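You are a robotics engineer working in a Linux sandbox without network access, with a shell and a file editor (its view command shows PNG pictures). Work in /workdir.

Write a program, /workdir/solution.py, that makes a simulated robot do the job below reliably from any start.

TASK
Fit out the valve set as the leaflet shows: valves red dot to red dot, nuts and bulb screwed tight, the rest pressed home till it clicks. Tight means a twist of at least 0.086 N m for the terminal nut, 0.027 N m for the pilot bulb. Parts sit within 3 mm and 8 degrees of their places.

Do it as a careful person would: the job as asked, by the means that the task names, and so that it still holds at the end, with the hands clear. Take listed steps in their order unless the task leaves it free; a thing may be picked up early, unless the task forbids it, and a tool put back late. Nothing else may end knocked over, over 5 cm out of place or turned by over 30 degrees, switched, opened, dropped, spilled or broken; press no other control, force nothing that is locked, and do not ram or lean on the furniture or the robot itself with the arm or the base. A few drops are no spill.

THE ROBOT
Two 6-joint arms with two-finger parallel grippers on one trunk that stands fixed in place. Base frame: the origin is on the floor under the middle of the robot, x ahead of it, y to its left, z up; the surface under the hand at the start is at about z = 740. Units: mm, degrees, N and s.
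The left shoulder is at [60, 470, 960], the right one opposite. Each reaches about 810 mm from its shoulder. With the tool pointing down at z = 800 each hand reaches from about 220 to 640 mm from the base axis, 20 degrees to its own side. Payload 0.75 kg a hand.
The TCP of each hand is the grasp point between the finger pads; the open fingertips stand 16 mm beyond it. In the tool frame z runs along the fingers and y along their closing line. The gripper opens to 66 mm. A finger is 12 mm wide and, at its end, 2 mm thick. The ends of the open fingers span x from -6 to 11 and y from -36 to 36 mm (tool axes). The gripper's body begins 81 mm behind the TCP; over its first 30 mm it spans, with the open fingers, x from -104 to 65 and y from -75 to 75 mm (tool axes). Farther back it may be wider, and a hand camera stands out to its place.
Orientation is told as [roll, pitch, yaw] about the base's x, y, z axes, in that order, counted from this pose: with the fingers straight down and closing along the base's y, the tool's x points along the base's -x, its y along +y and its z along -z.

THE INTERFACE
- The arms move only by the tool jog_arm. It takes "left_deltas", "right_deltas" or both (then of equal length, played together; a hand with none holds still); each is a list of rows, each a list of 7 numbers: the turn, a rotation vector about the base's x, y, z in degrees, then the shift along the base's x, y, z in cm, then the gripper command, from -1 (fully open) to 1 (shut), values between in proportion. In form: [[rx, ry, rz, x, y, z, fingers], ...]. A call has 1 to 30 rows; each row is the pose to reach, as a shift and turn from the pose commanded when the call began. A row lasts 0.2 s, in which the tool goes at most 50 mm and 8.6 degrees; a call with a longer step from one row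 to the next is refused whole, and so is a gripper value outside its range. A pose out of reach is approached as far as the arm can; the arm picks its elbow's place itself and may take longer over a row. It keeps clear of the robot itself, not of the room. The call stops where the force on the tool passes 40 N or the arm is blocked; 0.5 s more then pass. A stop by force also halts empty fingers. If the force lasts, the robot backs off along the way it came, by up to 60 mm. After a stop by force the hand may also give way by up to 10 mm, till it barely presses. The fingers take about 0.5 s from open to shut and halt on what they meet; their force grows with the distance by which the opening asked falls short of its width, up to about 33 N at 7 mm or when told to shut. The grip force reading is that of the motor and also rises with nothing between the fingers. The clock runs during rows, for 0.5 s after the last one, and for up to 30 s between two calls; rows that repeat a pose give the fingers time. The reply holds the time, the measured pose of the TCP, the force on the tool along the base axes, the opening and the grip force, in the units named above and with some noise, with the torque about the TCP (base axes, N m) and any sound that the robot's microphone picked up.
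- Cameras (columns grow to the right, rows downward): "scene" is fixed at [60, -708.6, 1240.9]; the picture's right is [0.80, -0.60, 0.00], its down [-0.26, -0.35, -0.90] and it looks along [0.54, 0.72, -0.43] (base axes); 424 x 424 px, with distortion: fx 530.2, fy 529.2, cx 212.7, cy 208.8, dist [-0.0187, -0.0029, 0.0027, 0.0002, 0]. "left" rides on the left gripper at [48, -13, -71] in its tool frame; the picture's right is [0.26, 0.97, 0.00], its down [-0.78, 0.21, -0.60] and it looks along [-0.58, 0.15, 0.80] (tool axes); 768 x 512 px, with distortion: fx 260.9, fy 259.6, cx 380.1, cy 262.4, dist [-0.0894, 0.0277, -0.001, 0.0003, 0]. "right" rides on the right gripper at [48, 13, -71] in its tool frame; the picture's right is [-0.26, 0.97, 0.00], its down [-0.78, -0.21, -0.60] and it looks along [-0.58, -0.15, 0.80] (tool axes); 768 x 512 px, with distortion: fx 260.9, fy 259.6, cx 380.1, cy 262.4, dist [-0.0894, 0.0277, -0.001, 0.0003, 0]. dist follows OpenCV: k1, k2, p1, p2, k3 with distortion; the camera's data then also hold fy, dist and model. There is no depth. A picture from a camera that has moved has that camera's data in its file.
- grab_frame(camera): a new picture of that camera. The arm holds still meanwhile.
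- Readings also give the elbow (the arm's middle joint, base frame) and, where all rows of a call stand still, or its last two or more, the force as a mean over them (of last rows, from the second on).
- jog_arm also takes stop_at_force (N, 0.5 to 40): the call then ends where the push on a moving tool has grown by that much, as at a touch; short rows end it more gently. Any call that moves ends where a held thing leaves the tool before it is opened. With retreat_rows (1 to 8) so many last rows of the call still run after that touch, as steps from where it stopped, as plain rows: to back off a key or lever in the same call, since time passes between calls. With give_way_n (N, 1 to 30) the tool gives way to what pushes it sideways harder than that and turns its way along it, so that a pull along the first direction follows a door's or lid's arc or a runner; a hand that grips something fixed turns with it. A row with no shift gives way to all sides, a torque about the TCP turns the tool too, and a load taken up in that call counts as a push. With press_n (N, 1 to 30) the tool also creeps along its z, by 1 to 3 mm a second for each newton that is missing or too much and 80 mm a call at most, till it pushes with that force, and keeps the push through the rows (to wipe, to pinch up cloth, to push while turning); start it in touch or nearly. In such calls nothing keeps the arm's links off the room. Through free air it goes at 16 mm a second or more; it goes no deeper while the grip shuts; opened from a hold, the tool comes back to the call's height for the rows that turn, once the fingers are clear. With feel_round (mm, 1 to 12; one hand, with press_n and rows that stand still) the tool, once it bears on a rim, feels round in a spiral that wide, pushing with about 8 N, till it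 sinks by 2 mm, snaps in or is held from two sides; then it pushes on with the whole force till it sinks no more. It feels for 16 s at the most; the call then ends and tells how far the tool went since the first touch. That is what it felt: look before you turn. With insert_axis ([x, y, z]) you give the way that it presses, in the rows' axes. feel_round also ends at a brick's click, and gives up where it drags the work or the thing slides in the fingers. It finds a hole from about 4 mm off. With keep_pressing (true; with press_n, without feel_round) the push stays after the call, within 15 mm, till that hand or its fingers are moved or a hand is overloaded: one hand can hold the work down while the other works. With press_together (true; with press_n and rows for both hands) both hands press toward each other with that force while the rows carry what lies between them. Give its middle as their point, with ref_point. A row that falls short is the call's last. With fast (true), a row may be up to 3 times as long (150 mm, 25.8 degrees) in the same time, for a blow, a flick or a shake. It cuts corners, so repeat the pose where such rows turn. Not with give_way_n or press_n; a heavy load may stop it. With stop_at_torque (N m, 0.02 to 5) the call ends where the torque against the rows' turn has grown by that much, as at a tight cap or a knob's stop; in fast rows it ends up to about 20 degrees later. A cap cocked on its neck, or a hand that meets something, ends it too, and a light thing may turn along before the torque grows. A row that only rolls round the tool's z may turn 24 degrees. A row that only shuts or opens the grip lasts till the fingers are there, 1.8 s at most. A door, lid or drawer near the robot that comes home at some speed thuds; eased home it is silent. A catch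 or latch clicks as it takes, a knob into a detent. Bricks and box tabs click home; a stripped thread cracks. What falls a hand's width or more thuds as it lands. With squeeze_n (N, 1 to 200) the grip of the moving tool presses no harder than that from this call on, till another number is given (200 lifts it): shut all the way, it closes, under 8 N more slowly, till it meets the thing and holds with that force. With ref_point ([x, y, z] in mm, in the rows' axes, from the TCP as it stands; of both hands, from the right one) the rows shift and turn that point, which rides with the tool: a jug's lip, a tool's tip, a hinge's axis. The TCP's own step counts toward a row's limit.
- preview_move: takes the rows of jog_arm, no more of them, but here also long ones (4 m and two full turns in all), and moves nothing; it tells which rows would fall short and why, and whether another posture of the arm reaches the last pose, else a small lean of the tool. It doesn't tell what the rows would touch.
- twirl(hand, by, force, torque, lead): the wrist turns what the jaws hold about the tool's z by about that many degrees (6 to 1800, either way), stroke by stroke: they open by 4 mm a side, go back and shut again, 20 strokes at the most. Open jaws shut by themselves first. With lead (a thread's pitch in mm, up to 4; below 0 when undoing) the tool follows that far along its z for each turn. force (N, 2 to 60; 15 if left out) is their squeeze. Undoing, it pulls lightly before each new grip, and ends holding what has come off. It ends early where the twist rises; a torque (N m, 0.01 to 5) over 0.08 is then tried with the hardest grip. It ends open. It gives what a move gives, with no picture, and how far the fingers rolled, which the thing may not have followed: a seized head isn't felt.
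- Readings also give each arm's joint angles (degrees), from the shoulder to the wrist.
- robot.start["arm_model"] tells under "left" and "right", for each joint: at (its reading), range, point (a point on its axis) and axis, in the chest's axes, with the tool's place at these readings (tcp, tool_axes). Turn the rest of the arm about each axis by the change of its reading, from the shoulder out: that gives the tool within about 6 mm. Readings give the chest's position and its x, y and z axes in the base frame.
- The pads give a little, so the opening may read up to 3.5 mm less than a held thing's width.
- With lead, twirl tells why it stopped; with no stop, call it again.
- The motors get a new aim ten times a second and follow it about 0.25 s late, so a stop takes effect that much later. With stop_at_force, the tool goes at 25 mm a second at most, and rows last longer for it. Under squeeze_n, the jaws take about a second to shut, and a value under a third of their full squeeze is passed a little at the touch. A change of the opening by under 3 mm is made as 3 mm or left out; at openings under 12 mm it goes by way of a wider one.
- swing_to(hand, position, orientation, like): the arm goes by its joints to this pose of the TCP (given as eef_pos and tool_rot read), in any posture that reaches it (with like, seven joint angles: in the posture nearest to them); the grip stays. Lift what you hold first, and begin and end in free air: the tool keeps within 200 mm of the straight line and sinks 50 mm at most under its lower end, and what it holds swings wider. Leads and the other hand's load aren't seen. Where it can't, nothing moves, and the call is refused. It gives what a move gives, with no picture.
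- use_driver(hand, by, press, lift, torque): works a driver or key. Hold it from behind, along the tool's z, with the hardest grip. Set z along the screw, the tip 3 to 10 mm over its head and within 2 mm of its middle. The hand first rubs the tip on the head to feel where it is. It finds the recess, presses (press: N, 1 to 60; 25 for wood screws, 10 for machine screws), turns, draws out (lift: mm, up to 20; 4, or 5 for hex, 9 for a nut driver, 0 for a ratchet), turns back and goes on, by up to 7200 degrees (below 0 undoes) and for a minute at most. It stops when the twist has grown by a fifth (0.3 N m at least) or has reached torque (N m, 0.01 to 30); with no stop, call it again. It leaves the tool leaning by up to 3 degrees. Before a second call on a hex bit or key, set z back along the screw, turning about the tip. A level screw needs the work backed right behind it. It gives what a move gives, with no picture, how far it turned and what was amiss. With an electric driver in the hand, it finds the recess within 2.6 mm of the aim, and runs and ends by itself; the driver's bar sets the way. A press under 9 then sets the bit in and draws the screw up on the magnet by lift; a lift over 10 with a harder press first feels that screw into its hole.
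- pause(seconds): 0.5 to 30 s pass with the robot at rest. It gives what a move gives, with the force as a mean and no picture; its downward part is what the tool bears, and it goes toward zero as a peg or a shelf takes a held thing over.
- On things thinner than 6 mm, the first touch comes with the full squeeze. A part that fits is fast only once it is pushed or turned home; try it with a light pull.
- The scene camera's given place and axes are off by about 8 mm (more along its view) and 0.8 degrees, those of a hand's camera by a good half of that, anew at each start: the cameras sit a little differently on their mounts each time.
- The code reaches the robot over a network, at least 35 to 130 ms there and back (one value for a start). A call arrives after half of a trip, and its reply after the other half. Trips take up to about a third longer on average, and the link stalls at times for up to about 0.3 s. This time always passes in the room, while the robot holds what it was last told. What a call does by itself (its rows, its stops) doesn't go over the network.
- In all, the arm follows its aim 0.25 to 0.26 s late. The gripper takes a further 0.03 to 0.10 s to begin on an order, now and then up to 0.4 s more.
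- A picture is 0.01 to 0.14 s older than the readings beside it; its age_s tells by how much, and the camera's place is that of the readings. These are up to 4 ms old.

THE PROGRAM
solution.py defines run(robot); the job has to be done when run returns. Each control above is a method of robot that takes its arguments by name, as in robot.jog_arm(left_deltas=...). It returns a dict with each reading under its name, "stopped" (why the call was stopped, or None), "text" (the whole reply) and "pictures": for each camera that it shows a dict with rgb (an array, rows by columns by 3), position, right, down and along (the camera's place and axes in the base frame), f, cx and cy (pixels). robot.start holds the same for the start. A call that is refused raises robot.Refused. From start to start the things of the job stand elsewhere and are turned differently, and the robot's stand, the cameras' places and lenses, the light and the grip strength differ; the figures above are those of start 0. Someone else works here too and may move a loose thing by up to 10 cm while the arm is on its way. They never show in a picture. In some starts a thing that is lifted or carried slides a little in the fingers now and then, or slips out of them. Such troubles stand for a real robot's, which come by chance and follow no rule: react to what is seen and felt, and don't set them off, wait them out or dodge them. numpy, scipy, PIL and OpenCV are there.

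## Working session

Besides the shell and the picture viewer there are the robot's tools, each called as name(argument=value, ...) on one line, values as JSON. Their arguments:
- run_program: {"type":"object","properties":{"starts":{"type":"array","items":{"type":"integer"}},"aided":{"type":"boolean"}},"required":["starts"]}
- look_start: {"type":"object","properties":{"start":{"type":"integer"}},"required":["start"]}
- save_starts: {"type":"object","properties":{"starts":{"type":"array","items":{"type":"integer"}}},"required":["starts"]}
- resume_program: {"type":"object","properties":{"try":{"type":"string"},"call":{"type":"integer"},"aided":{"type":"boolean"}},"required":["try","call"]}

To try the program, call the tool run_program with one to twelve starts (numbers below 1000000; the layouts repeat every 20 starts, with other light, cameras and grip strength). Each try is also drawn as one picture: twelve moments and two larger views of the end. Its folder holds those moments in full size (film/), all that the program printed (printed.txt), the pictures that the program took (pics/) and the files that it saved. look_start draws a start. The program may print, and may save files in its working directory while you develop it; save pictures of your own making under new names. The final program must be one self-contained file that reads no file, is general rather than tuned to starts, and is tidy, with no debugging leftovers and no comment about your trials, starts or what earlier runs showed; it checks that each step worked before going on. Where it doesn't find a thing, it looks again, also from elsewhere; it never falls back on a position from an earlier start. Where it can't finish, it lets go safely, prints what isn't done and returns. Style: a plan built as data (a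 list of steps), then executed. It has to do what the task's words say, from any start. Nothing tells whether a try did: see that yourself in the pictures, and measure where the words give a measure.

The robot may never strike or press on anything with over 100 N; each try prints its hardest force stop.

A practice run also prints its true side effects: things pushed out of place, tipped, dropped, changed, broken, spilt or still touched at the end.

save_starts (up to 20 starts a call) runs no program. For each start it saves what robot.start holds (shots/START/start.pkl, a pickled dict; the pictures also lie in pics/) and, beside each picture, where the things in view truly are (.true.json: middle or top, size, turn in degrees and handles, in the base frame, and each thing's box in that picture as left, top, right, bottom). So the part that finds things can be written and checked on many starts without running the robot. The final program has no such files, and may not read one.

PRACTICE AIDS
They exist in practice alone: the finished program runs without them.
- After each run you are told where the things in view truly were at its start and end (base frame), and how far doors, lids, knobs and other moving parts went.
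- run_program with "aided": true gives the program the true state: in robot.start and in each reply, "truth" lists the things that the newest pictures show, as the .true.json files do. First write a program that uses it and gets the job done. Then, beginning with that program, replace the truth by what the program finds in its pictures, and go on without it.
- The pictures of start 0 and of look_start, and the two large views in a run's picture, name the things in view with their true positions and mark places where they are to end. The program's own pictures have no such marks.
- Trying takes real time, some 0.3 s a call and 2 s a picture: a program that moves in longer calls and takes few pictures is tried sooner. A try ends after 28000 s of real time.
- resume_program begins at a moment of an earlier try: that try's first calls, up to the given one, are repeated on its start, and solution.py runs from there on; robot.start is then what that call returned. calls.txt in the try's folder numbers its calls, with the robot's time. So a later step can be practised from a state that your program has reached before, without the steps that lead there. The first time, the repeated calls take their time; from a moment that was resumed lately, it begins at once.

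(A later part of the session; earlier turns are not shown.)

```bash
cd /workdir; sed -n 1790,2120p solution.py
```

```text
    def fetch(self, step):
        """Takes the part up so that it can be fitted, setting it on the table once if that is easier."""
        part = self.world.parts[step.name]
        if part.lost and not self.find(step):
            raise Trouble(f'the {part.name} was not found')
        if self.arm.held or self.seated(step) and not part.stuck:
            return
        part.home = part.stuck = False
        source = self.world.pose(part)
        plan = lambda kind: self.planner.grasp(part, self.world.pose(part), self.seat(step), kind=kind)
        kind = part.kind.makeshift if toppled(part, source) else part.kind
        grasp = plan(kind)
        if (kind.stands or toppled(part, source)) and (grasp is None or grasp.cost > 8 and part.parent):
            detour = self.planner.by_way_of_table(part, source, self.seat(step), grasp.cost - 3 if grasp else 60)
            if detour:
                self.pick(part, detour[0])
                self.set_down(detour[0].arm, None, detour[1])
                grasp = plan(kind)
        if grasp is None and part.kind.otherwise and not toppled(part, source):
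            part.kind = part.kind.otherwise
            grasp = plan(part.kind)
        grasp = grasp or plan(part.kind.makeshift)
        if grasp is None:
            raise Trouble(f'the {part.name} is out of reach')
        self.pick(part, grasp)

    def insert(self, step):
        """Lowers the part into its socket or onto its post, as far as it goes freely."""
        arm, kind = self.arm, step.kind
        if arm.held and not self.lower(arm, self.case, step.place, kind.entry, kind.caught, kind.bears, kind.play):
            raise BadGrip(f'the {step.name} does not go in')

    def lay(self, step):
        if self.arm.held:
            self.let_go(self.arm, self.case, self.seat(step))
            self.rise(self.arm, 30)

    def push(self, arm, tool, point, forces):
        """Pushes down until it clicks or that point of the tool sinks past its place; steers a tipping part back."""
        steer = np.zeros(3)
        for force in forces:
            off = carry(self.world.tool(arm), point) - carry(tool, point)
            if self.world.clicked() or off[2] < -4:
                break
            steer = steer - 0.5 * (off - np.clip(off, -0.7, 0.7)) * [1, 1, 0]
            steer *= 4 / max(4, norm(steer))
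            if arm.bear_down(self.world.joints(arm, above(tool, off[2] - 0.5)), point, steer - force * UP):
                break
        arm.relax()

    def press(self, step):
        """Presses the part home till it clicks: in the grip, or else with the fingertips from above."""
        part, arm = self.world.parts[step.name], self.arm
        if arm.held:
            tool = self.planner.within_reach(arm, self.seat(step) @ inverse(part.at), part.at[:3, 3])
            self.push(arm, tool, carry(part.at, part.kind.gripped), GRIP_PUSHES)
            if not self.world.clicked():
                self.look_at_held(arm, self.case)
                if self.offset(step)[2] > part.kind.caught:
                    raise Trouble(f'the {part.name} is not in its socket')
            self.let_go(arm, self.case, self.seat(step) if self.world.clicked() else self.world.pose(part))
            self.rise(arm, 30)
        if not self.world.clicked():
            self.press_from_above(step)
        part.home, part.stuck = self.world.clicked(), not self.world.clicked()
        if part.stuck:
            raise Trouble(f'the {part.name} does not click home')

    def press_from_above(self, step):
        part = self.world.parts[step.name]
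        arm, opening, tool, point = self.planner.fingertips_on(part, self.seat(step))
        self.use(arm)
        self.travel(arm, above(self.seat(step) @ tool, 28))
        arm.open(opening)
        at = self.seen_seated(step, (0.7, 0.7, 1.5, 2.5, 2.5, 2))
        self.world.attach(part, self.case, self.seat(step) @ at)
        tool, top = self.seat(step) @ tool, part.kind.top * UP
        landing = shifted(tool, (carry(self.world.pose(part), top) - carry(self.seat(step), top)) * [1, 1, 0])
        self.settle(arm, above(landing, part.kind.caught + 3), point)
        for height in np.arange(part.kind.caught - 1, -2, -3):
            self.glide(arm, above(landing, height))
            reached = (carry(self.world.tool(arm), point) - carry(tool, point))[2]
            if reached > height + (2 if reached < part.kind.caught + 2.5 else 6):
                break
        if reached < part.kind.caught + 2.5:
            self.push(arm, tool, point, TOP_PUSHES)
        self.rise(arm, 30)

    def seen_seated(self, step, doubts):
        """Where the part is seen to sit, in the frame of its seat."""
        part = self.world.parts[step.name]
        picture = self.look(self.arm, self.case, without=part)
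        fit = self.fit_part(self.arm, picture, part, self.world.pose(part), [np.diag(doubts)])
        at = inverse(self.seat(step)) @ fit.at
        if fit.support < 0.2 or norm(at[:2, 3]) > 4 or at[2, 3] < -3.5:
            raise Trouble(f'the {part.name} is not seen in its place')
        return at

    def confirm(self, step):
        self.seen_seated(step, (0.7, 0.7, 1.5, 1, 1, 1.5))

    def seen_off_middle(self, step):
        """By how much the middle of a part that is home is seen to lean away from its place."""
        at = self.seen_seated(step, (0.5, 0.5, 0.3, 3, 3, 1.5))
        self.world.attach(self.world.parts[step.name], self.case, self.seat(step) @ at)
        return norm(self.offset(step)[:2])

    def rock_upright(self, step):
        """Grips a leaning part and, bearing down on it, eases the gripped point over the middle of its socket."""
        self.reach_round(step)
        world, arm, gripped = self.world, self.arm, step.kind.gripped
        point = carry(inverse(world.tool(arm)) @ world.pose(world.parts[step.name]), gripped) * [1, 0, 1]
        arm.open(0, squeeze_n=step.kind.squeeze)
        off = lambda: (carry(world.tool(arm), point) - carry(self.seat(step), gripped)) * [1, 1, 0]
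        upright, steer = world.joints(arm, shifted(world.tool(arm), -off())), np.zeros(3)
        for _ in range(8):
            if norm(off()) < 0.5 or arm.bear_down(upright, point, steer - 12 * UP):
                break
            steer = steer - 2 * off() / max(1, norm(off()))
            steer *= 9 / max(9, norm(steer))
        arm.relax()
        arm.open(step.kind.opening)
        self.rise(arm, 30)

    def straighten(self, step):
        """A valve that is home can still rock in its socket; sets it upright if it is seen to lean."""
        for _ in range(3):
            if self.seen_off_middle(step) < 1.2:
                return
            self.rock_upright(step)
        if self.seen_off_middle(step) > 2.3:
            raise Trouble(f'the {step.name} leans')

    def stroke(self, step, squeeze):
        """Turns the part clockwise with that squeeze, or the bare fingers with none; returns the twist at the end."""
        arm, grasp, kind = self.arm, self.grasp, step.kind
        if squeeze:
            arm.open(0, squeeze_n=squeeze)
            if arm.width < kind.width - 5:
                raise Trouble(f'the fingers did not close on the {step.name}')
        self.swivel(arm, self.seat(step), grasp.place, -grasp.stroke, push=1.5, rest=0)
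        twist = arm.twist_about(self.seat(step)[:3, 3] + (arm.told - self.world.tool(arm))[:3, 3])
        if squeeze:
            arm.open(kind.opening)
        self.swivel(arm, self.seat(step), grasp.place, 0)
        return twist

    def reach_round(self, step):
        """Brings the open fingers round a part that stands in its place; a held one is started on its thread."""
        part, seat = self.world.parts[step.name], self.seat(step)
        if self.arm.held and self.grasp.stroke:
            self.swivel(self.arm, above(seat, self.offset(step)[2]), inverse(part.at), -self.grasp.stroke, push=4)
            self.let_go(self.arm, self.case, above(seat, self.offset(step)[2]))
            self.swivel(self.arm, seat, self.grasp.place, 0)
            return
        self.lay(step)
        self.grasp = self.planner.grasp(part, seat, seat)
        if self.grasp is None:
            raise Trouble(f'the {part.name} is out of reach')
        self.use(self.grasp.arm)
        self.arm.open(part.kind.opening)
        self.travel(self.arm, above(seat @ self.grasp.place, 30))
        self.look(self.arm, self.case, without=part)
        self.settle(self.arm, self.seat(step) @ self.grasp.place, FINGERTIPS)

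    def screw(self, step):
        """Screws the part down stroke by stroke, until the twist has stayed over the tight mark three times."""
        part, kind = self.world.parts[step.name], step.kind
        if part.home:
            return
        self.reach_round(step)
        idle, twists = np.mean([self.stroke(step, 0) for _ in range(3)]), []
        for count in range(int(kind.turning / self.grasp.stroke) + 8):
            if count % 2 == 0 or twists:
                height = self.seen_seated(step, (0.5, 0.5, 2, 1.5, 1.5, 1.5))[2, 3]
                self.world.attach(part, self.case, above(self.seat(step), height))
            firm = height < 1.5 and (twists or count % 3 == 0)
            twist = self.stroke(step, kind.last_squeeze if firm else kind.squeeze) - idle
            twists = twists + [twist * bool(firm)] if twist > 0.045 and height < 1.5 else []
            part.home = len(twists) >= 3 and min(twists[-3:]) > 0 and np.mean(twists[-3:]) > kind.twist + 0.01
            if part.home:
                break
        self.rise(self.arm, 30)
        if not part.home:
            raise Trouble(f'the {part.name} does not come tight')

    def get_clear(self):
        """Lets go of what the hand grips without carrying it, and lifts the hand."""
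        arm = self.arm
        arm.relax()
        for part in self.world.parts.values():
            if part.parent is arm and part is not arm.held:
                at = self.world.pose(part)
                self.world.attach(part, None, above(at, TABLE - at[2, 3]))
        if not arm.held and arm.fingers == 1:
            arm.open(arm.width + 10)
        if self.world.tool(arm)[2, 3] < 930:
            self.rise(arm, 35)

    def recover(self, step, trouble):
        """Clears the hand after a trouble, and has the parts looked for whose places are in doubt."""
        self.get_clear()
        if self.arm.held and isinstance(trouble, BadGrip):
            self.put_back(self.arm)
        if not self.arm.held:
            self.world.parts[step.name].lost = not self.world.parts[step.name].stuck
            for other in self.plan:
                part = self.world.parts[other.name]
                if other is not step and part.lost and part.searches == 0:
                    self.find(other)

    def carry_out(self, step):
        trouble = None
        self.world.sounds.clear()
        for _ in range(ATTEMPTS):
            try:
                if trouble:
                    self.recover(step, trouble)
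                for action in step.actions:
                    getattr(self, action)(step)
                return
            except SETBACKS as new:
                trouble = new
                print(f'{step.name}: {trouble}')
        raise trouble

    def withdraw(self):
        """Puts down what is still held, and takes both hands away from the work."""
        for _ in range(3):
            try:
                self.get_clear()
                if self.arm.held:
                    self.put_back(self.arm)
                for arm in self.world.arms.values():
                    self.stand_by(arm)
                return
            except SETBACKS as trouble:
                print(f'withdrawing: {trouble}')


# ----------------------------------------------------------------------------------------
# The job
# ----------------------------------------------------------------------------------------
UPRIGHT, LYING = (0, 0, 0), (0, 90, 0)
RESISTOR = Kind(width=42.2, tips=2.5, bite=3.5, top=12, entry=6, caught=7.5, play=0.8, turns=(0, 180), closing=(90,),
                room=10, centred=True, rolls=True, sunk=2)
BULB = Kind(width=16, tips=16.5, bite=5, top=31.5, entry=9.8, caught=6.5, bears=0.5, room=10, squeeze=12,
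            strokes=(90, 70, 50), turning=1200, twist=0.027, last_squeeze=16, stands=False, sunk=9.5,
            rests=(UPRIGHT, LYING))
STRAP = Kind(width=12.1, tips=0.5, bite=6, top=9.1, entry=10.5, caught=3.5, turns=(0, 180))
NUT = Kind(width=18.7, tips=4.5, bite=4, top=11.25, entry=9.7, caught=7, bears=2, room=10, squeeze=24,
           strokes=(70, 55, 40), turning=3200, twist=0.086, rests=(UPRIGHT, LYING))
KNOB = Kind(width=20.8, tips=3.5, bite=4.5, top=17.2, entry=12, caught=8.5, rests=(UPRIGHT, LYING))
WHEEL = Kind(width=28.3, tips=7, bite=4, top=19.5, entry=13, caught=8.5)
CONDENSER = Kind(width=16.2, tips=22, bite=8, top=44.9, entry=12, caught=9, turns=(0, 180), closing=(90,),
                 stands=False, sunk=11.5, rests=(UPRIGHT, LYING))
COIL = Kind(width=14.5, tips=56, bite=8, top=77, entry=12, caught=9.3, turns=(0, 180), closing=(90,),
            stands=False, sunk=11, misjudged=5, rests=(UPRIGHT, LYING))
COIL.otherwise = replace(COIL, width=50, room=15, tips=43, bite=9, closing=(0,), sways=range(-24, 25, 8), centred=True)
VALVE = Kind(width=39.5, tips=55, bite=8, top=84, entry=12, caught=9.5, turns=(0,), closing=ANY_TURN, room=12,
             sunk=11, misjudged=0.9, rests=(UPRIGHT, (0, 84.5, 0)), dot=(0, -10.47, 83.6))


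@dataclass
class Step:
    name: str
    kind: Kind
    shape: Shape
    stand: str                          # what the part lies on at first
    store: tuple                        # its place there
    seat: tuple                         # its place on the case, the height counted from the panel
    actions: tuple                      # names of the Fitter's actions

    @property
    def place(self):
        return pose(np.add(self.seat, (0, 0, PANEL)))


PRESS, SCREW, LAY = (('fetch', 'insert', last, 'confirm') for last in ('press', 'screw', 'lay'))
PRESS_UPRIGHT = ('fetch', 'insert', 'press', 'straighten')
PLAN = [
    Step('resistor', RESISTOR, resistor_shape(), 'board', (-25.9, 30.9, 7.8), (26, 2, 4), PRESS),
    Step('pilot bulb', BULB, bulb_shape(), 'board', (34, -19, 8), (124, 2, 2.9), SCREW),
    Step('copper strap', STRAP, strap_shape(), 'board', (-26, -19, 16), (103, -60, 11.6), LAY),
    Step('left nut', NUT, nut_shape(), 'board', (-30, -100, 8), (80, -60, 13.1), SCREW),
    Step('right nut', NUT, nut_shape(), 'board', (30, -100, 8), (126, -60, 13.1), SCREW),
    Step('left knob', KNOB, knob_shape(), 'board', (-30, -59, 8), (-4, -60, 1.9), PRESS),
    Step('right knob', KNOB, knob_shape(), 'board', (30, -59, 8), (34, -60, 1.9), PRESS),
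    Step('left wheel', WHEEL, wheel_shape(), 'board', (-30, 95, 8), (-115, -58, 1.9), PRESS),
    Step('right wheel', WHEEL, wheel_shape(), 'board', (30, 95, 8), (-57, -58, 1.9), PRESS),
    Step('condenser', CONDENSER, condenser_shape(), 'board', (32.1, 31, 10), (78, 2, 1), PRESS),
    Step('green coil', COIL, coil_shape(GREEN), 'rack', (-33.15, -75, 8), (-74, 2, 1), PRESS),
    Step('yellow coil', COIL, coil_shape(YELLOW), 'rack', (-33.15, 0, 8), (-28, 2, 1), PRESS),
    Step('red coil', COIL, coil_shape(CRIMSON), 'rack', (-33.15, 75, 8), (-120, 2, 1), PRESS),
    Step('third valve', VALVE, valve_shape(MIRROR), 'rack', (25, -96, 8), (36, 62.2, 1), PRESS_UPRIGHT),
    Step('second valve', VALVE, valve_shape(MIRROR), 'rack', (25, -32, 8), (-36, 62.2, 1), PRESS_UPRIGHT),
    Step('blue valve', VALVE, valve_shape(BLUE), 'rack', (25, 32, 8), (108, 62.2, 1), PRESS_UPRIGHT),
    Step('first valve', VALVE, valve_shape(MIRROR), 'rack', (25, 96, 8), (-108, 62.2, 1), PRESS_UPRIGHT),
]

# Each stand: its shape and about where to begin looking for it.
STANDS = {'rack': (rack_shape(), (520, 270)), 'board': (board_shape(), (520, -275)), 'case': (case_shape(), (520, 0))}
FIRST_LOOKS = [('left', 'rack'), ('right', 'board'), ('right', 'case')]
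# The hand, the stands it sees, and its place over the first of them, its heading and its lean.
CLOSE_LOOKS = [('right', ('case', 'board'), (60, -70, 170), 30, 20),
               ('right', ('board', 'case'), (0, -30, 150), 0, 0),
               ('left', ('case', 'rack'), (-60, -70, 170), -30, 20),
               ('left', ('rack', 'case'), (0, -70, 190), 0, 0)]


def furnish(robot):
    stands = {name: Thing(name, shape, at=pose((*place, TABLE), rz(-90))) for name, (shape, place) in STANDS.items()}
    parts = {step.name: Thing(step.name, step.shape, stands[step.stand], pose(step.store), step.kind) for step in PLAN}
    return World(robot, stands, parts)


def run(robot):
    fitter, undone = Fitter(furnish(robot), PLAN), list(PLAN)
    try:
        fitter.survey(FIRST_LOOKS, CLOSE_LOOKS)
        while undone:
            fitter.carry_out(undone[0])
            undone.pop(0)
    except SETBACKS as trouble:
        print(f'Stopped: {trouble}.')
    fitter.withdraw()
    print('Not done: ' + ', '.join(step.name for step in undone) + '.' if undone else 'All parts are fitted.')
```

```bash
cd /workdir; cp solution.py dev/final_d.py; rm -rf dev/src_ctx13; cp -r src dev/src_ctx13; df -h /workdir | tail -1; du -sh runs
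```

```text
/dev/vda        252G  6.1G   76G   8% /
4.2G	runs
```

run_program(starts=[812,813,814,815,816,817,818,819,820,821,822,823])

```text
start 812: the program ran to its end; ended at 1518 s after 1079 calls; force stops 0; side effects: none; picture: runs/046_start812/film.png
truly, at the start (base frame, mm): valve set case middle [557.0, 2.0, 777.0], turned -92.0 degrees; copper strap middle [471.0, -245.0, 760.0], turned -86.0 degrees; silvered valve middle [457.0, 229.0, 791.0], turned -78.0 degrees; silvered valve middle [582.0, 256.0, 791.0], turned -78.0 degrees; silvered valve middle [395.0, 215.0, 791.0], turned -78.0 degrees; blue valve middle [520.0, 242.0, 791.0], turned -78.0 degrees; red coil middle [549.0, 308.0, 787.0], turned -78.0 degrees; green coil middle [403.0, 276.0, 787.0], turned -78.0 degrees; yellow coil middle [476.0, 292.0, 787.0], turned -78.0 degrees; plug-in condenser middle [524.0, -300.0, 773.0], turned -86.0 degrees; resistor cartridge middle [520.0, -242.0, 754.0], turned -86.0 degrees; tuning wheel middle [584.0, -234.0, 758.0], turned -86.0 degrees; tuning wheel middle [588.0, -294.0, 758.0], turned -86.0 degrees; small knob middle [431.0, -244.0, 756.0], turned -86.0 degrees; small knob middle [434.0, -304.0, 756.0], turned -86.0 degrees; terminal nut middle [390.0, -246.0, 753.0], turned -86.0 degrees
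truly, at the end (base frame, mm): valve set case middle [557.0, 2.0, 777.0], turned -92.0 degrees; copper strap middle [493.0, -99.0, 808.0], turned -92.0 degrees; silvered valve middle [618.0, 36.0, 837.0], turned -92.0 degrees; silvered valve middle [622.0, 108.0, 837.0], turned -92.0 degrees; silvered valve middle [617.0, -36.0, 837.0], turned -92.0 degrees; blue valve middle [615.0, -108.0, 837.0], turned -92.0 degrees; red coil middle [563.0, 122.0, 832.0], turned -91.0 degrees; green coil middle [561.0, 76.0, 832.0], turned -91.0 degrees; yellow coil middle [560.0, 30.0, 832.0], turned -92.0 degrees; plug-in condenser middle [556.0, -76.0, 816.0], turned -92.0 degrees; resistor cartridge middle [558.0, -24.0, 802.0], turned -92.0 degrees; tuning wheel middle [503.0, 119.0, 804.0], turned -32.0 degrees; tuning wheel middle [501.0, 61.0, 804.0], turned -137.0 degrees; small knob middle [497.0, 8.0, 803.0], turned -122.0 degrees; small knob middle [496.0, -30.0, 803.0], turned -106.0 degrees; terminal nut middle [494.0, -76.0, 811.0], turned 160.0 degrees
All parts are fitted.

start 813: the program ran to its end; ended at 1520 s after 993 calls; force stops 0; side effects: none; picture: runs/046_start813/film.png
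truly, at the start (base frame, mm): valve set case middle [524.0, 8.0, 777.0], turned -87.0 degrees; copper strap middle [447.0, -240.0, 760.0], turned -99.0 degrees; silvered valve middle [399.0, 235.0, 791.0], turned -91.0 degrees; silvered valve middle [527.0, 233.0, 791.0], turned -91.0 degrees; silvered valve middle [335.0, 235.0, 791.0], turned -91.0 degrees; blue valve middle [463.0, 234.0, 791.0], turned -91.0 degrees; red coil middle [506.0, 292.0, 787.0], turned -91.0 degrees; green coil middle [356.0, 293.0, 787.0], turned -91.0 degrees; yellow coil middle [431.0, 292.0, 787.0], turned -91.0 degrees; plug-in condenser middle [488.0, -305.0, 773.0], turned -99.0 degrees; resistor cartridge middle [496.0, -248.0, 754.0], turned -99.0 degrees; tuning wheel middle [560.0, -253.0, 758.0], turned -99.0 degrees; tuning wheel middle [551.0, -313.0, 758.0], turned -99.0 degrees; small knob middle [408.0, -230.0, 756.0], turned -99.0 degrees; small knob middle [399.0, -290.0, 756.0], turned -99.0 degrees; terminal nut middle [368.0, -224.0, 753.0], turned -99.0 degrees
truly, at the end (base frame, mm): valve set case middle [523.0, 8.0, 777.0], turned -87.0 degrees; copper strap middle [469.0, -99.0, 808.0], turned -88.0 degrees; silvered valve middle [582.0, 47.0, 837.0], turned -87.0 degrees; silvered valve middle [579.0, 119.0, 837.0], turned -87.0 degrees; silvered valve middle [586.0, -25.0, 837.0], turned -87.0 degrees; blue valve middle [590.0, -98.0, 837.0], turned -86.0 degrees; red coil middle [519.0, 128.0, 832.0], turned -87.0 degrees; green coil middle [521.0, 82.0, 832.0], turned -87.0 degrees; yellow coil middle [524.0, 36.0, 832.0], turned -87.0 degrees; plug-in condenser middle [529.0, -70.0, 816.0], turned -87.0 degrees; resistor cartridge middle [526.0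, -18.0, 802.0], turned -87.0 degrees; tuning wheel middle [459.0, 120.0, 804.0], turned -12.0 degrees; tuning wheel middle [462.0, 62.0, 804.0], turned -27.0 degrees; small knob middle [463.0, 9.0, 803.0], turned -42.0 degrees; small knob middle [465.0, -29.0, 803.0], turned -27.0 degrees; terminal nut middle [467.0, -75.0, 811.0], turned -16.0 degrees
All parts are fitted.

start 814: the program ran to its end; ended at 1387 s after 935 calls; force stops 0; side effects: none; picture: runs/046_start814/film.png
truly, at the start (base frame, mm): valve set case middle [495.0, 4.0, 777.0], turned -91.0 degrees; copper strap middle [500.0, -239.0, 760.0], turned -94.0 degrees; silvered valve middle [462.0, 229.0, 791.0], turned -93.0 degrees; silvered valve middle [590.0, 223.0, 791.0], turned -93.0 degrees; silvered valve middle [398.0, 232.0, 791.0], turned -93.0 degrees; blue valve middle [526.0, 226.0, 791.0], turned -93.0 degrees; red coil middle [572.0, 282.0, 787.0], turned -93.0 degrees; green coil middle [422.0, 289.0, 787.0], turned -93.0 degrees; yellow coil middle [497.0, 286.0, 787.0], turned -93.0 degrees; plug-in condenser middle [546.0, -301.0, 773.0], turned -94.0 degrees; resistor cartridge middle [549.0, -243.0, 754.0], turned -94.0 degrees; tuning wheel middle [614.0, -243.0, 758.0], turned -94.0 degrees; tuning wheel middle [610.0, -303.0, 758.0], turned -94.0 degrees; small knob middle [460.0, -233.0, 756.0], turned -94.0 degrees; small knob middle [456.0, -293.0, 756.0], turned -94.0 degrees; terminal nut middle [419.0, -230.0, 753.0], turned -94.0 degrees
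truly, at the end (base frame, mm): valve set case middle [494.0, 4.0, 777.0], turned -92.0 degrees; copper strap middle [431.0, -98.0, 808.0], turned -91.0 degrees; silvered valve middle [556.0, 38.0, 837.0], turned -91.0 degrees; silvered valve middle [558.0, 109.0, 838.0], turned -93.0 degrees; silvered valve middle [554.0, -34.0, 837.0], turned -92.0 degrees; blue valve middle [553.0, -106.0, 837.0], turned -92.0 degrees; red coil middle [499.0, 124.0, 832.0], turned -91.0 degrees; green coil middle [498.0, 78.0, 832.0], turned -90.0 degrees; yellow coil middle [496.0, 32.0, 832.0], turned -91.0 degrees; plug-in condenser middle [493.0, -74.0, 816.0], turned -92.0 degrees; resistor cartridge middle [495.0, -23.0, 802.0], turned -92.0 degrees; tuning wheel middle [439.0, 120.0, 804.0], turned -17.0 degrees; tuning wheel middle [437.0, 62.0, 804.0], turned -31.0 degrees; small knob middle [434.0, 9.0, 803.0], turned -62.0 degrees; small knob middle [433.0, -29.0, 803.0], turned -77.0 degrees; terminal nut middle [431.0, -75.0, 811.0], turned -6.0 degrees
left nut: the left nut is not where it was
All parts are fitted.

start 815: the program ran to its end; ended at 1583 s after 1125 calls; force stops 0; side effects: none; picture: runs/046_start815/film.png
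truly, at the start (base frame, mm): valve set case middle [558.0, 8.0, 777.0], turned -86.0 degrees; copper strap middle [552.0, -248.0, 760.0], turned -107.0 degrees; silvered valve middle [470.0, 266.0, 791.0], turned -106.0 degrees; silvered valve middle [593.0, 232.0, 791.0], turned -106.0 degrees; silvered valve middle [408.0, 283.0, 791.0], turned -106.0 degrees; blue valve middle [532.0, 249.0, 791.0], turned -106.0 degrees; red coil middle [588.0, 293.0, 787.0], turned -106.0 degrees; green coil middle [444.0, 333.0, 787.0], turned -106.0 degrees; yellow coil middle [516.0, 313.0, 787.0], turned -106.0 degrees; plug-in condenser middle [584.0, -318.0, 773.0], turned -107.0 degrees; resistor cartridge middle [600.0, -262.0, 754.0], turned -107.0 degrees; tuning wheel middle [663.0, -277.0, 758.0], turned -107.0 degrees; tuning wheel middle [646.0, -334.0, 758.0], turned -107.0 degrees; small knob middle [515.0, -233.0, 756.0], turned -107.0 degrees; small knob middle [498.0, -290.0, 756.0], turned -107.0 degrees; terminal nut middle [476.0, -221.0, 753.0], turned -107.0 degrees
truly, at the end (base frame, mm): valve set case middle [558.0, 8.0, 777.0], turned -86.0 degrees; copper strap middle [505.0, -99.0, 808.0], turned -86.0 degrees; silvered valve middle [617.0, 48.0, 837.0], turned -86.0 degrees; silvered valve middle [612.0, 120.0, 837.0], turned -87.0 degrees; silvered valve middle [622.0, -25.0, 837.0], turned -85.0 degrees; blue valve middle [626.0, -97.0, 837.0], turned -86.0 degrees; red coil middle [552.0, 128.0, 832.0], turned -85.0 degrees; green coil middle [555.0, 82.0, 832.0], turned -85.0 degrees; yellow coil middle [558.0, 36.0, 832.0], turned -86.0 degrees; plug-in condenser middle [565.0, -70.0, 816.0], turned -87.0 degrees; resistor cartridge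 middle [562.0, -19.0, 802.0], turned -86.0 degrees; tuning wheel middle [492.0, 119.0, 804.0], turned -26.0 degrees; tuning wheel middle [496.0, 61.0, 804.0], turned -41.0 degrees; small knob middle [498.0, 8.0, 803.0], turned -117.0 degrees; small knob middle [500.0, -30.0, 803.0], turned -117.0 degrees; terminal nut middle [504.0, -76.0, 811.0], turned -58.0 degrees
All parts are fitted.

start 816: the program ran to its end; ended at 1448 s after 934 calls; force stops 0; side effects: none; picture: runs/046_start816/film.png
truly, at the start (base frame, mm): valve set case middle [506.0, -10.0, 777.0], turned -95.0 degrees; copper strap middle [525.0, -243.0, 760.0], turned -82.0 degrees; silvered valve middle [483.0, 224.0, 791.0], turned -92.0 degrees; silvered valve middle [611.0, 219.0, 791.0], turned -92.0 degrees; silvered valve middle [419.0, 226.0, 791.0], turned -92.0 degrees; blue valve middle [547.0, 222.0, 791.0], turned -92.0 degrees; red coil middle [592.0, 278.0, 787.0], turned -92.0 degrees; green coil middle [442.0, 284.0, 787.0], turned -92.0 degrees; yellow coil middle [517.0, 281.0, 787.0], turned -92.0 degrees; plug-in condenser middle [583.0, -294.0, 773.0], turned -82.0 degrees; resistor cartridge middle [574.0, -236.0, 754.0], turned -82.0 degrees; tuning wheel middle [638.0, -223.0, 758.0], turned -82.0 degrees; tuning wheel middle [646.0, -283.0, 758.0], turned -82.0 degrees; small knob middle [485.0, -244.0, 756.0], turned -82.0 degrees; small knob middle [493.0, -304.0, 756.0], turned -82.0 degrees; terminal nut middle [444.0, -250.0, 753.0], turned -82.0 degrees
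truly, at the end (base frame, mm): valve set case middle [504.0, -11.0, 777.0], turned -96.0 degrees; copper strap middle [434.0, -108.0, 808.0], turned -96.0 degrees; silvered valve middle [570.0, 18.0, 837.0], turned -96.0 degrees; silvered valve middle [577.0, 90.0, 837.0], turned -96.0 degrees; silvered valve middle [562.0, -53.0, 837.0], turned -96.0 degrees; blue valve middle [555.0, -125.0, 837.0], turned -96.0 degrees; red coil middle [519.0, 108.0, 832.0], turned -96.0 degrees; green coil middle [514.0, 62.0, 832.0], turned -95.0 degrees; yellow coil middle [509.0, 17.0, 832.0], turned -95.0 degrees; plug-in condenser middle [498.0, -89.0, 816.0], turned -97.0 degrees; resistor cartridge middle [503.0, -37.0, 802.0], turned -96.0 degrees; tuning wheel middle [459.0, 109.0, 804.0], turned -23.0 degrees; tuning wheel middle [453.0, 52.0, 804.0], turned -50.0 degrees; small knob middle [445.0, -1.0, 803.0], turned -32.0 degrees; small knob middle [441.0, -39.0, 803.0], turned -51.0 degrees; terminal nut middle [436.0, -84.0, 811.0], turned 13.0 degrees
left nut: the left knob is not where it was
All parts are fitted.

start 817: the program ran to its end; ended at 1478 s after 1051 calls; force stops 0; side effects: none; picture: runs/046_start817/film.png
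truly, at the start (base frame, mm): valve set case middle [575.0, 1.0, 777.0], turned -83.0 degrees; copper strap middle [557.0, -251.0, 760.0], turned -80.0 degrees; silvered valve middle [476.0, 285.0, 791.0], turned -116.0 degrees; silvered valve middle [592.0, 230.0, 791.0], turned -116.0 degrees; silvered valve middle [419.0, 313.0, 791.0], turned -116.0 degrees; blue valve middle [534.0, 257.0, 791.0], turned -116.0 degrees; red coil middle [598.0, 291.0, 787.0], turned -116.0 degrees; green coil middle [463.0, 356.0, 787.0], turned -116.0 degrees; yellow coil middle [530.0, 323.0, 787.0], turned -116.0 degrees; plug-in condenser middle [616.0, -299.0, 773.0], turned -80.0 degrees; resistor cartridge middle [606.0, -242.0, 754.0], turned -80.0 degrees; tuning wheel middle [668.0, -227.0, 758.0], turned -80.0 degrees; tuning wheel middle [679.0, -286.0, 758.0], turned -80.0 degrees; small knob middle [517.0, -255.0, 756.0], turned -80.0 degrees; small knob middle [528.0, -314.0, 756.0], turned -80.0 degrees; terminal nut middle [476.0, -262.0, 753.0], turned -80.0 degrees
truly, at the end (base frame, mm): valve set case middle [572.0, -1.0, 777.0], turned -84.0 degrees; copper strap middle [522.0, -110.0, 808.0], turned -84.0 degrees; silvered valve middle [630.0, 41.0, 837.0], turned -84.0 degrees; silvered valve middle [622.0, 114.0, 837.0], turned -85.0 degrees; silvered valve middle [637.0, -30.0, 837.0], turned -84.0 degrees; blue valve middle [644.0, -102.0, 837.0], turned -83.0 degrees; red coil middle [562.0, 119.0, 832.0], turned -84.0 degrees; green coil middle [566.0, 73.0, 832.0], turned -84.0 degrees; yellow coil middle [571.0, 27.0, 832.0], turned -84.0 degrees; plug-in condenser middle [582.0, -78.0, 816.0], turned -84.0 degrees; resistor cartridge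 middle [576.0, -26.0, 802.0], turned -84.0 degrees; tuning wheel middle [503.0, 108.0, 804.0], turned -24.0 degrees; tuning wheel middle [508.0, 50.0, 804.0], turned -54.0 degrees; small knob middle [512.0, -3.0, 803.0], turned -25.0 degrees; small knob middle [515.0, -40.0, 803.0], turned -24.0 degrees; terminal nut middle [520.0, -86.0, 811.0], turned 34.0 degrees
All parts are fitted.

start 818: the program ran to its end; ended at 1345 s after 927 calls; force stops 0; side effects: none; picture: runs/046_start818/film.png
truly, at the start (base frame, mm): valve set case middle [492.0, -3.0, 777.0], turned -85.0 degrees; copper strap middle [543.0, -251.0, 760.0], turned -83.0 degrees; silvered valve middle [473.0, 222.0, 791.0], turned -86.0 degrees; silvered valve middle [601.0, 231.0, 791.0], turned -86.0 degrees; silvered valve middle [409.0, 217.0, 791.0], turned -86.0 degrees; blue valve middle [537.0, 226.0, 791.0], turned -86.0 degrees; red coil middle [575.0, 288.0, 787.0], turned -86.0 degrees; green coil middle [426.0, 276.0, 787.0], turned -86.0 degrees; yellow coil middle [500.0, 282.0, 787.0], turned -86.0 degrees; plug-in condenser middle [599.0, -303.0, 773.0], turned -83.0 degrees; resistor cartridge middle [592.0, -246.0, 754.0], turned -83.0 degrees; tuning wheel middle [655.0, -234.0, 758.0], turned -83.0 degrees; tuning wheel middle [662.0, -294.0, 758.0], turned -83.0 degrees; small knob middle [502.0, -252.0, 756.0], turned -83.0 degrees; small knob middle [509.0, -312.0, 756.0], turned -83.0 degrees; terminal nut middle [462.0, -257.0, 753.0], turned -83.0 degrees
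truly, at the end (base frame, mm): valve set case middle [491.0, -4.0, 777.0], turned -86.0 degrees; copper strap middle [439.0, -112.0, 808.0], turned -86.0 degrees; silvered valve middle [549.0, 36.0, 837.0], turned -86.0 degrees; silvered valve middle [544.0, 108.0, 837.0], turned -87.0 degrees; silvered valve middle [555.0, -36.0, 837.0], turned -86.0 degrees; blue valve middle [560.0, -108.0, 837.0], turned -86.0 degrees; red coil middle [484.0, 115.0, 832.0], turned -86.0 degrees; green coil middle [487.0, 69.0, 832.0], turned -86.0 degrees; yellow coil middle [491.0, 24.0, 832.0], turned -85.0 degrees; plug-in condenser middle [498.0, -82.0, 816.0], turned -86.0 degrees; resistor cartridge middle [494.0, -30.0, 802.0], turned -86.0 degrees; tuning wheel middle [424.0, 106.0, 804.0], turned -11.0 degrees; tuning wheel middle [429.0, 48.0, 804.0], turned -55.0 degrees; small knob middle [430.0, -5.0, 803.0], turned -56.0 degrees; small knob middle [433.0, -43.0, 803.0], turned -55.0 degrees; terminal nut middle [437.0, -89.0, 811.0], turned 16.0 degrees
All parts are fitted.

start 819: the program ran to its end; ended at 1436 s after 939 calls; force stops 0; side effects: none; picture: runs/046_start819/film.png
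truly, at the start (base frame, mm): valve set case middle [489.0, 5.0, 777.0], turned -88.0 degrees; copper strap middle [472.0, -248.0, 760.0], turned -77.0 degrees; silvered valve middle [493.0, 260.0, 791.0], turned -92.0 degrees; silvered valve middle [621.0, 256.0, 791.0], turned -92.0 degrees; silvered valve middle [429.0, 262.0, 791.0], turned -92.0 degrees; blue valve middle [557.0, 258.0, 791.0], turned -92.0 degrees; red coil middle [602.0, 315.0, 787.0], turned -92.0 degrees; green coil middle [452.0, 319.0, 787.0], turned -92.0 degrees; yellow coil middle [527.0, 317.0, 787.0], turned -92.0 degrees; plug-in condenser middle [533.0, -293.0, 773.0], turned -77.0 degrees; resistor cartridge middle [520.0, -237.0, 754.0], turned -77.0 degrees; tuning wheel middle [582.0, -219.0, 758.0], turned -77.0 degrees; tuning wheel middle [595.0, -277.0, 758.0], turned -77.0 degrees; small knob middle [432.0, -252.0, 756.0], turned -77.0 degrees; small knob middle [445.0, -311.0, 756.0], turned -77.0 degrees; terminal nut middle [392.0, -261.0, 753.0], turned -77.0 degrees
truly, at the end (base frame, mm): valve set case middle [488.0, 5.0, 777.0], turned -88.0 degrees; copper strap middle [433.0, -101.0, 808.0], turned -88.0 degrees; silvered valve middle [548.0, 43.0, 837.0], turned -88.0 degrees; silvered valve middle [545.0, 115.0, 837.0], turned -88.0 degrees; silvered valve middle [551.0, -29.0, 837.0], turned -87.0 degrees; blue valve middle [554.0, -102.0, 837.0], turned -88.0 degrees; red coil middle [485.0, 125.0, 832.0], turned -87.0 degrees; green coil middle [487.0, 79.0, 832.0], turned -88.0 degrees; yellow coil middle [489.0, 33.0, 832.0], turned -87.0 degrees; plug-in condenser middle [493.0, -73.0, 816.0], turned -88.0 degrees; resistor cartridge middle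 [491.0, -21.0, 802.0], turned -88.0 degrees; tuning wheel middle [425.0, 117.0, 804.0], turned 3.0 degrees; tuning wheel middle [428.0, 59.0, 804.0], turned -28.0 degrees; small knob middle [428.0, 6.0, 803.0], turned -15.0 degrees; small knob middle [429.0, -32.0, 803.0], turned -58.0 degrees; terminal nut middle [431.0, -78.0, 811.0], turned 15.0 degrees
copper strap: the left knob is not where it was
All parts are fitted.

start 820: the program ran to its end; ended at 1547 s after 1083 calls; force stops 0; side effects: none; picture: runs/046_start820/film.png
truly, at the start (base frame, mm): valve set case middle [566.0, -2.0, 777.0], turned -86.0 degrees; copper strap middle [503.0, -246.0, 760.0], turned -94.0 degrees; silvered valve middle [473.0, 233.0, 791.0], turned -85.0 degrees; silvered valve middle [600.0, 244.0, 791.0], turned -85.0 degrees; silvered valve middle [409.0, 228.0, 791.0], turned -85.0 degrees; blue valve middle [536.0, 239.0, 791.0], turned -85.0 degrees; red coil middle [575.0, 300.0, 787.0], turned -85.0 degrees; green coil middle [425.0, 288.0, 787.0], turned -85.0 degrees; yellow coil middle [500.0, 294.0, 787.0], turned -85.0 degrees; plug-in condenser middle [549.0, -308.0, 773.0], turned -94.0 degrees; resistor cartridge middle [553.0, -250.0, 754.0], turned -94.0 degrees; tuning wheel middle [617.0, -250.0, 758.0], turned -94.0 degrees; tuning wheel middle [613.0, -310.0, 758.0], turned -94.0 degrees; small knob middle [464.0, -240.0, 756.0], turned -94.0 degrees; small knob middle [460.0, -299.0, 756.0], turned -94.0 degrees; terminal nut middle [423.0, -237.0, 753.0], turned -94.0 degrees
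truly, at the end (base frame, mm): valve set case middle [563.0, -4.0, 777.0], turned -88.0 degrees; copper strap middle [507.0, -110.0, 808.0], turned -87.0 degrees; silvered valve middle [623.0, 34.0, 837.0], turned -87.0 degrees; silvered valve middle [620.0, 107.0, 837.0], turned -87.0 degrees; silvered valve middle [626.0, -38.0, 837.0], turned -88.0 degrees; blue valve middle [629.0, -110.0, 837.0], turned -88.0 degrees; red coil middle [560.0, 116.0, 832.0], turned -89.0 degrees; green coil middle [562.0, 70.0, 832.0], turned -89.0 degrees; yellow coil middle [564.0, 24.0, 832.0], turned -89.0 degrees; plug-in condenser middle [568.0, -82.0, 816.0], turned -88.0 degrees; resistor cartridge middle [566.0, -30.0, 802.0], turned -88.0 degrees; tuning wheel middle [500.0, 109.0, 804.0], turned -28.0 degrees; tuning wheel middle [503.0, 51.0, 804.0], turned -133.0 degrees; small knob middle [503.0, -2.0, 803.0], turned -43.0 degrees; small knob middle [504.0, -40.0, 803.0], turned -28.0 degrees; terminal nut middle [506.0, -86.0, 811.0], turned 2.0 degrees
All parts are fitted.

start 821: the program ran to its end; ended at 1656 s after 1157 calls; force stops 0; side effects: none; picture: runs/046_start821/film.png
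truly, at the start (base frame, mm): valve set case middle [573.0, -6.0, 777.0], turned -91.0 degrees; copper strap middle [512.0, -256.0, 760.0], turned -80.0 degrees; silvered valve middle [560.0, 259.0, 791.0], turned -84.0 degrees; silvered valve middle [687.0, 273.0, 791.0], turned -84.0 degrees; silvered valve middle [496.0, 252.0, 791.0], turned -84.0 degrees; blue valve middle [623.0, 266.0, 791.0], turned -84.0 degrees; red coil middle [660.0, 328.0, 787.0], turned -84.0 degrees; green coil middle [511.0, 312.0, 787.0], turned -84.0 degrees; yellow coil middle [585.0, 320.0, 787.0], turned -84.0 degrees; plug-in condenser middle [571.0, -305.0, 773.0], turned -80.0 degrees; resistor cartridge middle [560.0, -248.0, 754.0], turned -80.0 degrees; tuning wheel middle [623.0, -234.0, 758.0], turned -80.0 degrees; tuning wheel middle [633.0, -293.0, 758.0], turned -80.0 degrees; small knob middle [471.0, -259.0, 756.0], turned -80.0 degrees; small knob middle [481.0, -318.0, 756.0], turned -80.0 degrees; terminal nut middle [431.0, -266.0, 753.0], turned -80.0 degrees
truly, at the end (base frame, mm): valve set case middle [572.0, -7.0, 777.0], turned -92.0 degrees; copper strap middle [510.0, -107.0, 808.0], turned -92.0 degrees; silvered valve middle [635.0, 28.0, 837.0], turned -92.0 degrees; silvered valve middle [637.0, 100.0, 837.0], turned -92.0 degrees; silvered valve middle [633.0, -45.0, 837.0], turned -92.0 degrees; blue valve middle [631.0, -117.0, 837.0], turned -91.0 degrees; red coil middle [577.0, 113.0, 832.0], turned -91.0 degrees; green coil middle [576.0, 67.0, 832.0], turned -92.0 degrees; yellow coil middle [575.0, 21.0, 832.0], turned -90.0 degrees; plug-in condenser middle [572.0, -85.0, 816.0], turned -91.0 degrees; resistor cartridge middle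 [573.0, -33.0, 802.0], turned -92.0 degrees; tuning wheel middle [516.0, 52.0, 804.0], turned -121.0 degrees; small knob middle [512.0, -1.0, 803.0], turned -16.0 degrees; small knob middle [511.0, -39.0, 803.0], turned -16.0 degrees; terminal nut middle [510.0, -85.0, 811.0], turned 176.0 degrees; terminal nut middle [509.0, -131.0, 811.0], turned 2.0 degrees
All parts are fitted.

start 822: the program ran to its end; ended at 1506 s after 1025 calls; force stops 0; side effects: none; picture: runs/046_start822/film.png
truly, at the start (base frame, mm): valve set case middle [502.0, -97.0, 777.0], turned -95.0 degrees; copper strap middle [537.0, -328.0, 760.0], turned -86.0 degrees; silvered valve middle [467.0, 165.0, 791.0], turned -106.0 degrees; silvered valve middle [590.0, 129.0, 791.0], turned -106.0 degrees; silvered valve middle [406.0, 183.0, 791.0], turned -106.0 degrees; blue valve middle [529.0, 147.0, 791.0], turned -106.0 degrees; red coil middle [586.0, 190.0, 787.0], turned -106.0 degrees; green coil middle [442.0, 232.0, 787.0], turned -106.0 degrees; yellow coil middle [514.0, 211.0, 787.0], turned -106.0 degrees; plug-in condenser middle [591.0, -381.0, 773.0], turned -86.0 degrees; resistor cartridge middle [586.0, -324.0, 754.0], turned -86.0 degrees; tuning wheel middle [650.0, -315.0, 758.0], turned -86.0 degrees; tuning wheel middle [655.0, -375.0, 758.0], turned -86.0 degrees; small knob middle [497.0, -327.0, 756.0], turned -86.0 degrees; small knob middle [501.0, -386.0, 756.0], turned -86.0 degrees; terminal nut middle [456.0, -330.0, 753.0], turned -86.0 degrees
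truly, at the end (base frame, mm): valve set case middle [501.0, -98.0, 777.0], turned -96.0 degrees; copper strap middle [431.0, -195.0, 808.0], turned -95.0 degrees; silvered valve middle [566.0, -68.0, 837.0], turned -96.0 degrees; silvered valve middle [573.0, 4.0, 837.0], turned -96.0 degrees; silvered valve middle [559.0, -140.0, 837.0], turned -96.0 degrees; blue valve middle [552.0, -211.0, 837.0], turned -97.0 degrees; red coil middle [515.0, 21.0, 832.0], turned -95.0 degrees; green coil middle [510.0, -24.0, 832.0], turned -95.0 degrees; yellow coil middle [506.0, -70.0, 832.0], turned -96.0 degrees; plug-in condenser middle [495.0, -175.0, 816.0], turned -96.0 degrees; tuning wheel middle [455.0, 23.0, 804.0], turned -51.0 degrees; tuning wheel middle [449.0, -35.0, 804.0], turned -36.0 degrees; small knob middle [442.0, -88.0, 803.0], turned 15.0 degrees; small knob middle [438.0, -125.0, 803.0], turned -65.0 degrees; terminal nut middle [433.0, -171.0, 811.0], turned 7.0 degrees; terminal nut middle [428.0, -217.0, 811.0], turned 3.0 degrees
left knob: the left knob is not where it was
All parts are fitted.

start 823: the program ran to its end; ended at 1438 s after 933 calls; force stops 0; side effects: none; picture: runs/046_start823/film.png
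truly, at the start (base frame, mm): valve set case middle [507.0, -1.0, 777.0], turned -95.0 degrees; copper strap middle [508.0, -238.0, 760.0], turned -88.0 degrees; silvered valve middle [471.0, 232.0, 791.0], turned -97.0 degrees; silvered valve middle [598.0, 216.0, 791.0], turned -97.0 degrees; silvered valve middle [407.0, 239.0, 791.0], turned -97.0 degrees; blue valve middle [535.0, 224.0, 791.0], turned -97.0 degrees; red coil middle [584.0, 276.0, 787.0], turned -97.0 degrees; green coil middle [435.0, 294.0, 787.0], turned -97.0 degrees; yellow coil middle [510.0, 285.0, 787.0], turned -97.0 degrees; plug-in condenser middle [560.0, -294.0, 773.0], turned -88.0 degrees; resistor cartridge middle [557.0, -236.0, 754.0], turned -88.0 degrees; tuning wheel middle [621.0, -230.0, 758.0], turned -88.0 degrees; tuning wheel middle [624.0, -290.0, 758.0], turned -88.0 degrees; small knob middle [468.0, -235.0, 756.0], turned -88.0 degrees; small knob middle [470.0, -295.0, 756.0], turned -88.0 degrees; terminal nut middle [427.0, -237.0, 753.0], turned -88.0 degrees
truly, at the end (base frame, mm): valve set case middle [505.0, -2.0, 777.0], turned -95.0 degrees; copper strap middle [436.0, -100.0, 808.0], turned -96.0 degrees; silvered valve middle [570.0, 28.0, 837.0], turned -95.0 degrees; silvered valve middle [576.0, 100.0, 837.0], turned -96.0 degrees; silvered valve middle [564.0, -43.0, 837.0], turned -95.0 degrees; blue valve middle [557.0, -116.0, 837.0], turned -95.0 degrees; red coil middle [519.0, 117.0, 832.0], turned -95.0 degrees; green coil middle [514.0, 71.0, 832.0], turned -95.0 degrees; yellow coil middle [510.0, 26.0, 832.0], turned -93.0 degrees; plug-in condenser middle [500.0, -80.0, 816.0], turned -95.0 degrees; resistor cartridge middle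 [505.0, -28.0, 802.0], turned -95.0 degrees; tuning wheel middle [458.0, 118.0, 804.0], turned -20.0 degrees; tuning wheel middle [453.0, 60.0, 804.0], turned -35.0 degrees; small knob middle [446.0, 7.0, 803.0], turned -35.0 degrees; small knob middle [443.0, -30.0, 803.0], turned -50.0 degrees; terminal nut middle [438.0, -76.0, 811.0], turned -10.0 degrees
All parts are fitted.
```

```bash
cd /workdir; cat dev/truthfit.py; head -3 dev/t041.txt; ls runs/046_start821 runs/046_start821/film | head -40
```

```text
import numpy as np,sys
# order: case(x,y,yaw); v2 v1 v3 blue red green yellow cond res whL whR knL knR nutL
SEAT=np.array([(-36,62.0),(-108,62.0),(36,62.0),(108,62.0),(-120,2),(-74,2),(-28,2),(78,2),(26,2),(-115,-58),(-57,-58),(-4,-60),(34,-60),(80,-60)])
NAMES='v2 v1 v3 blue red green yel cond res whL whR knL knR nut'.split()
allo=[]
for line in open(sys.argv[1]):
    t=line.split(); 
    if not t: continue
    v=np.array(t[1:],float); c=v[:3]; P=v[3:].reshape(-1,2); n=len(P); S=SEAT[:n]
    best=None
    for yaw in c[2]+np.arange(-.5,.51,.05):
        a=np.radians(yaw); R=np.array([[np.cos(a),-np.sin(a)],[np.sin(a),np.cos(a)]])
        use=[k for k in (4,5,6,7,9,10,11,12,13) if k<n]; d=P-S@R.T
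        o=np.clip(np.r_[d[use],[c[:2]]].mean(0),c[:2]-.5,c[:2]+.5); e=(d-o)@R; w=np.array([.4 if k in(4,5,6) else 1 for k in use]); cost=(w*(e[use]**2).sum(1)).sum()
        if best is None or cost<best[0]: best=(cost,e)
    e=best[1]; allo.append(np.r_[e,np.full((14-n,2),np.nan)])
    print(t[0],' '.join('%s(%.1f %.1f)'%(NAMES[k],*e[k]) for k in range(9)),'rest max %.1f'%np.linalg.norm(e[9:],axis=1).max())
A=np.array(allo)
for k in range(14): print(NAMES[k],'mean',np.nanmean(A[:,k],0).round(1),'sd',np.nanstd(A[:,k],0).round(1),'max %.1f'%np.nanmax(np.linalg.norm(A[:,k],axis=1)))
800 560 -5 -89 622 32 620 105 622 -40 624 -112 559 115 560 69 562 23 564 -83 563 -30 499 108 501 51 500 -3 501 -41 502 -86
801 573 -6 -91 635 28 637 100 633 -44 632 -116 578 114 577 68 575 22 573 -84 574 -31 518 110 516 52 513 -1 512 -39 511 -85
802 501 -97 -96 566 -68 573 5 559 -140 551 -211 515 22 510 -23 506 -69 495 -175 500 -122 455 24 449 -34 442 -87 438 -124 433 -170
runs/046_start821:
calls.txt
film
film.png
pics
printed.txt
solution.py

runs/046_start821/film:
00_0s.png
01_50s.png
02_97s.png
03_165s.png
04_259s.png
05_401s.png
06_613s.png
07_755s.png
08_928s.png
09_1143s.png
10_1405s.png
11_1656s.png
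```

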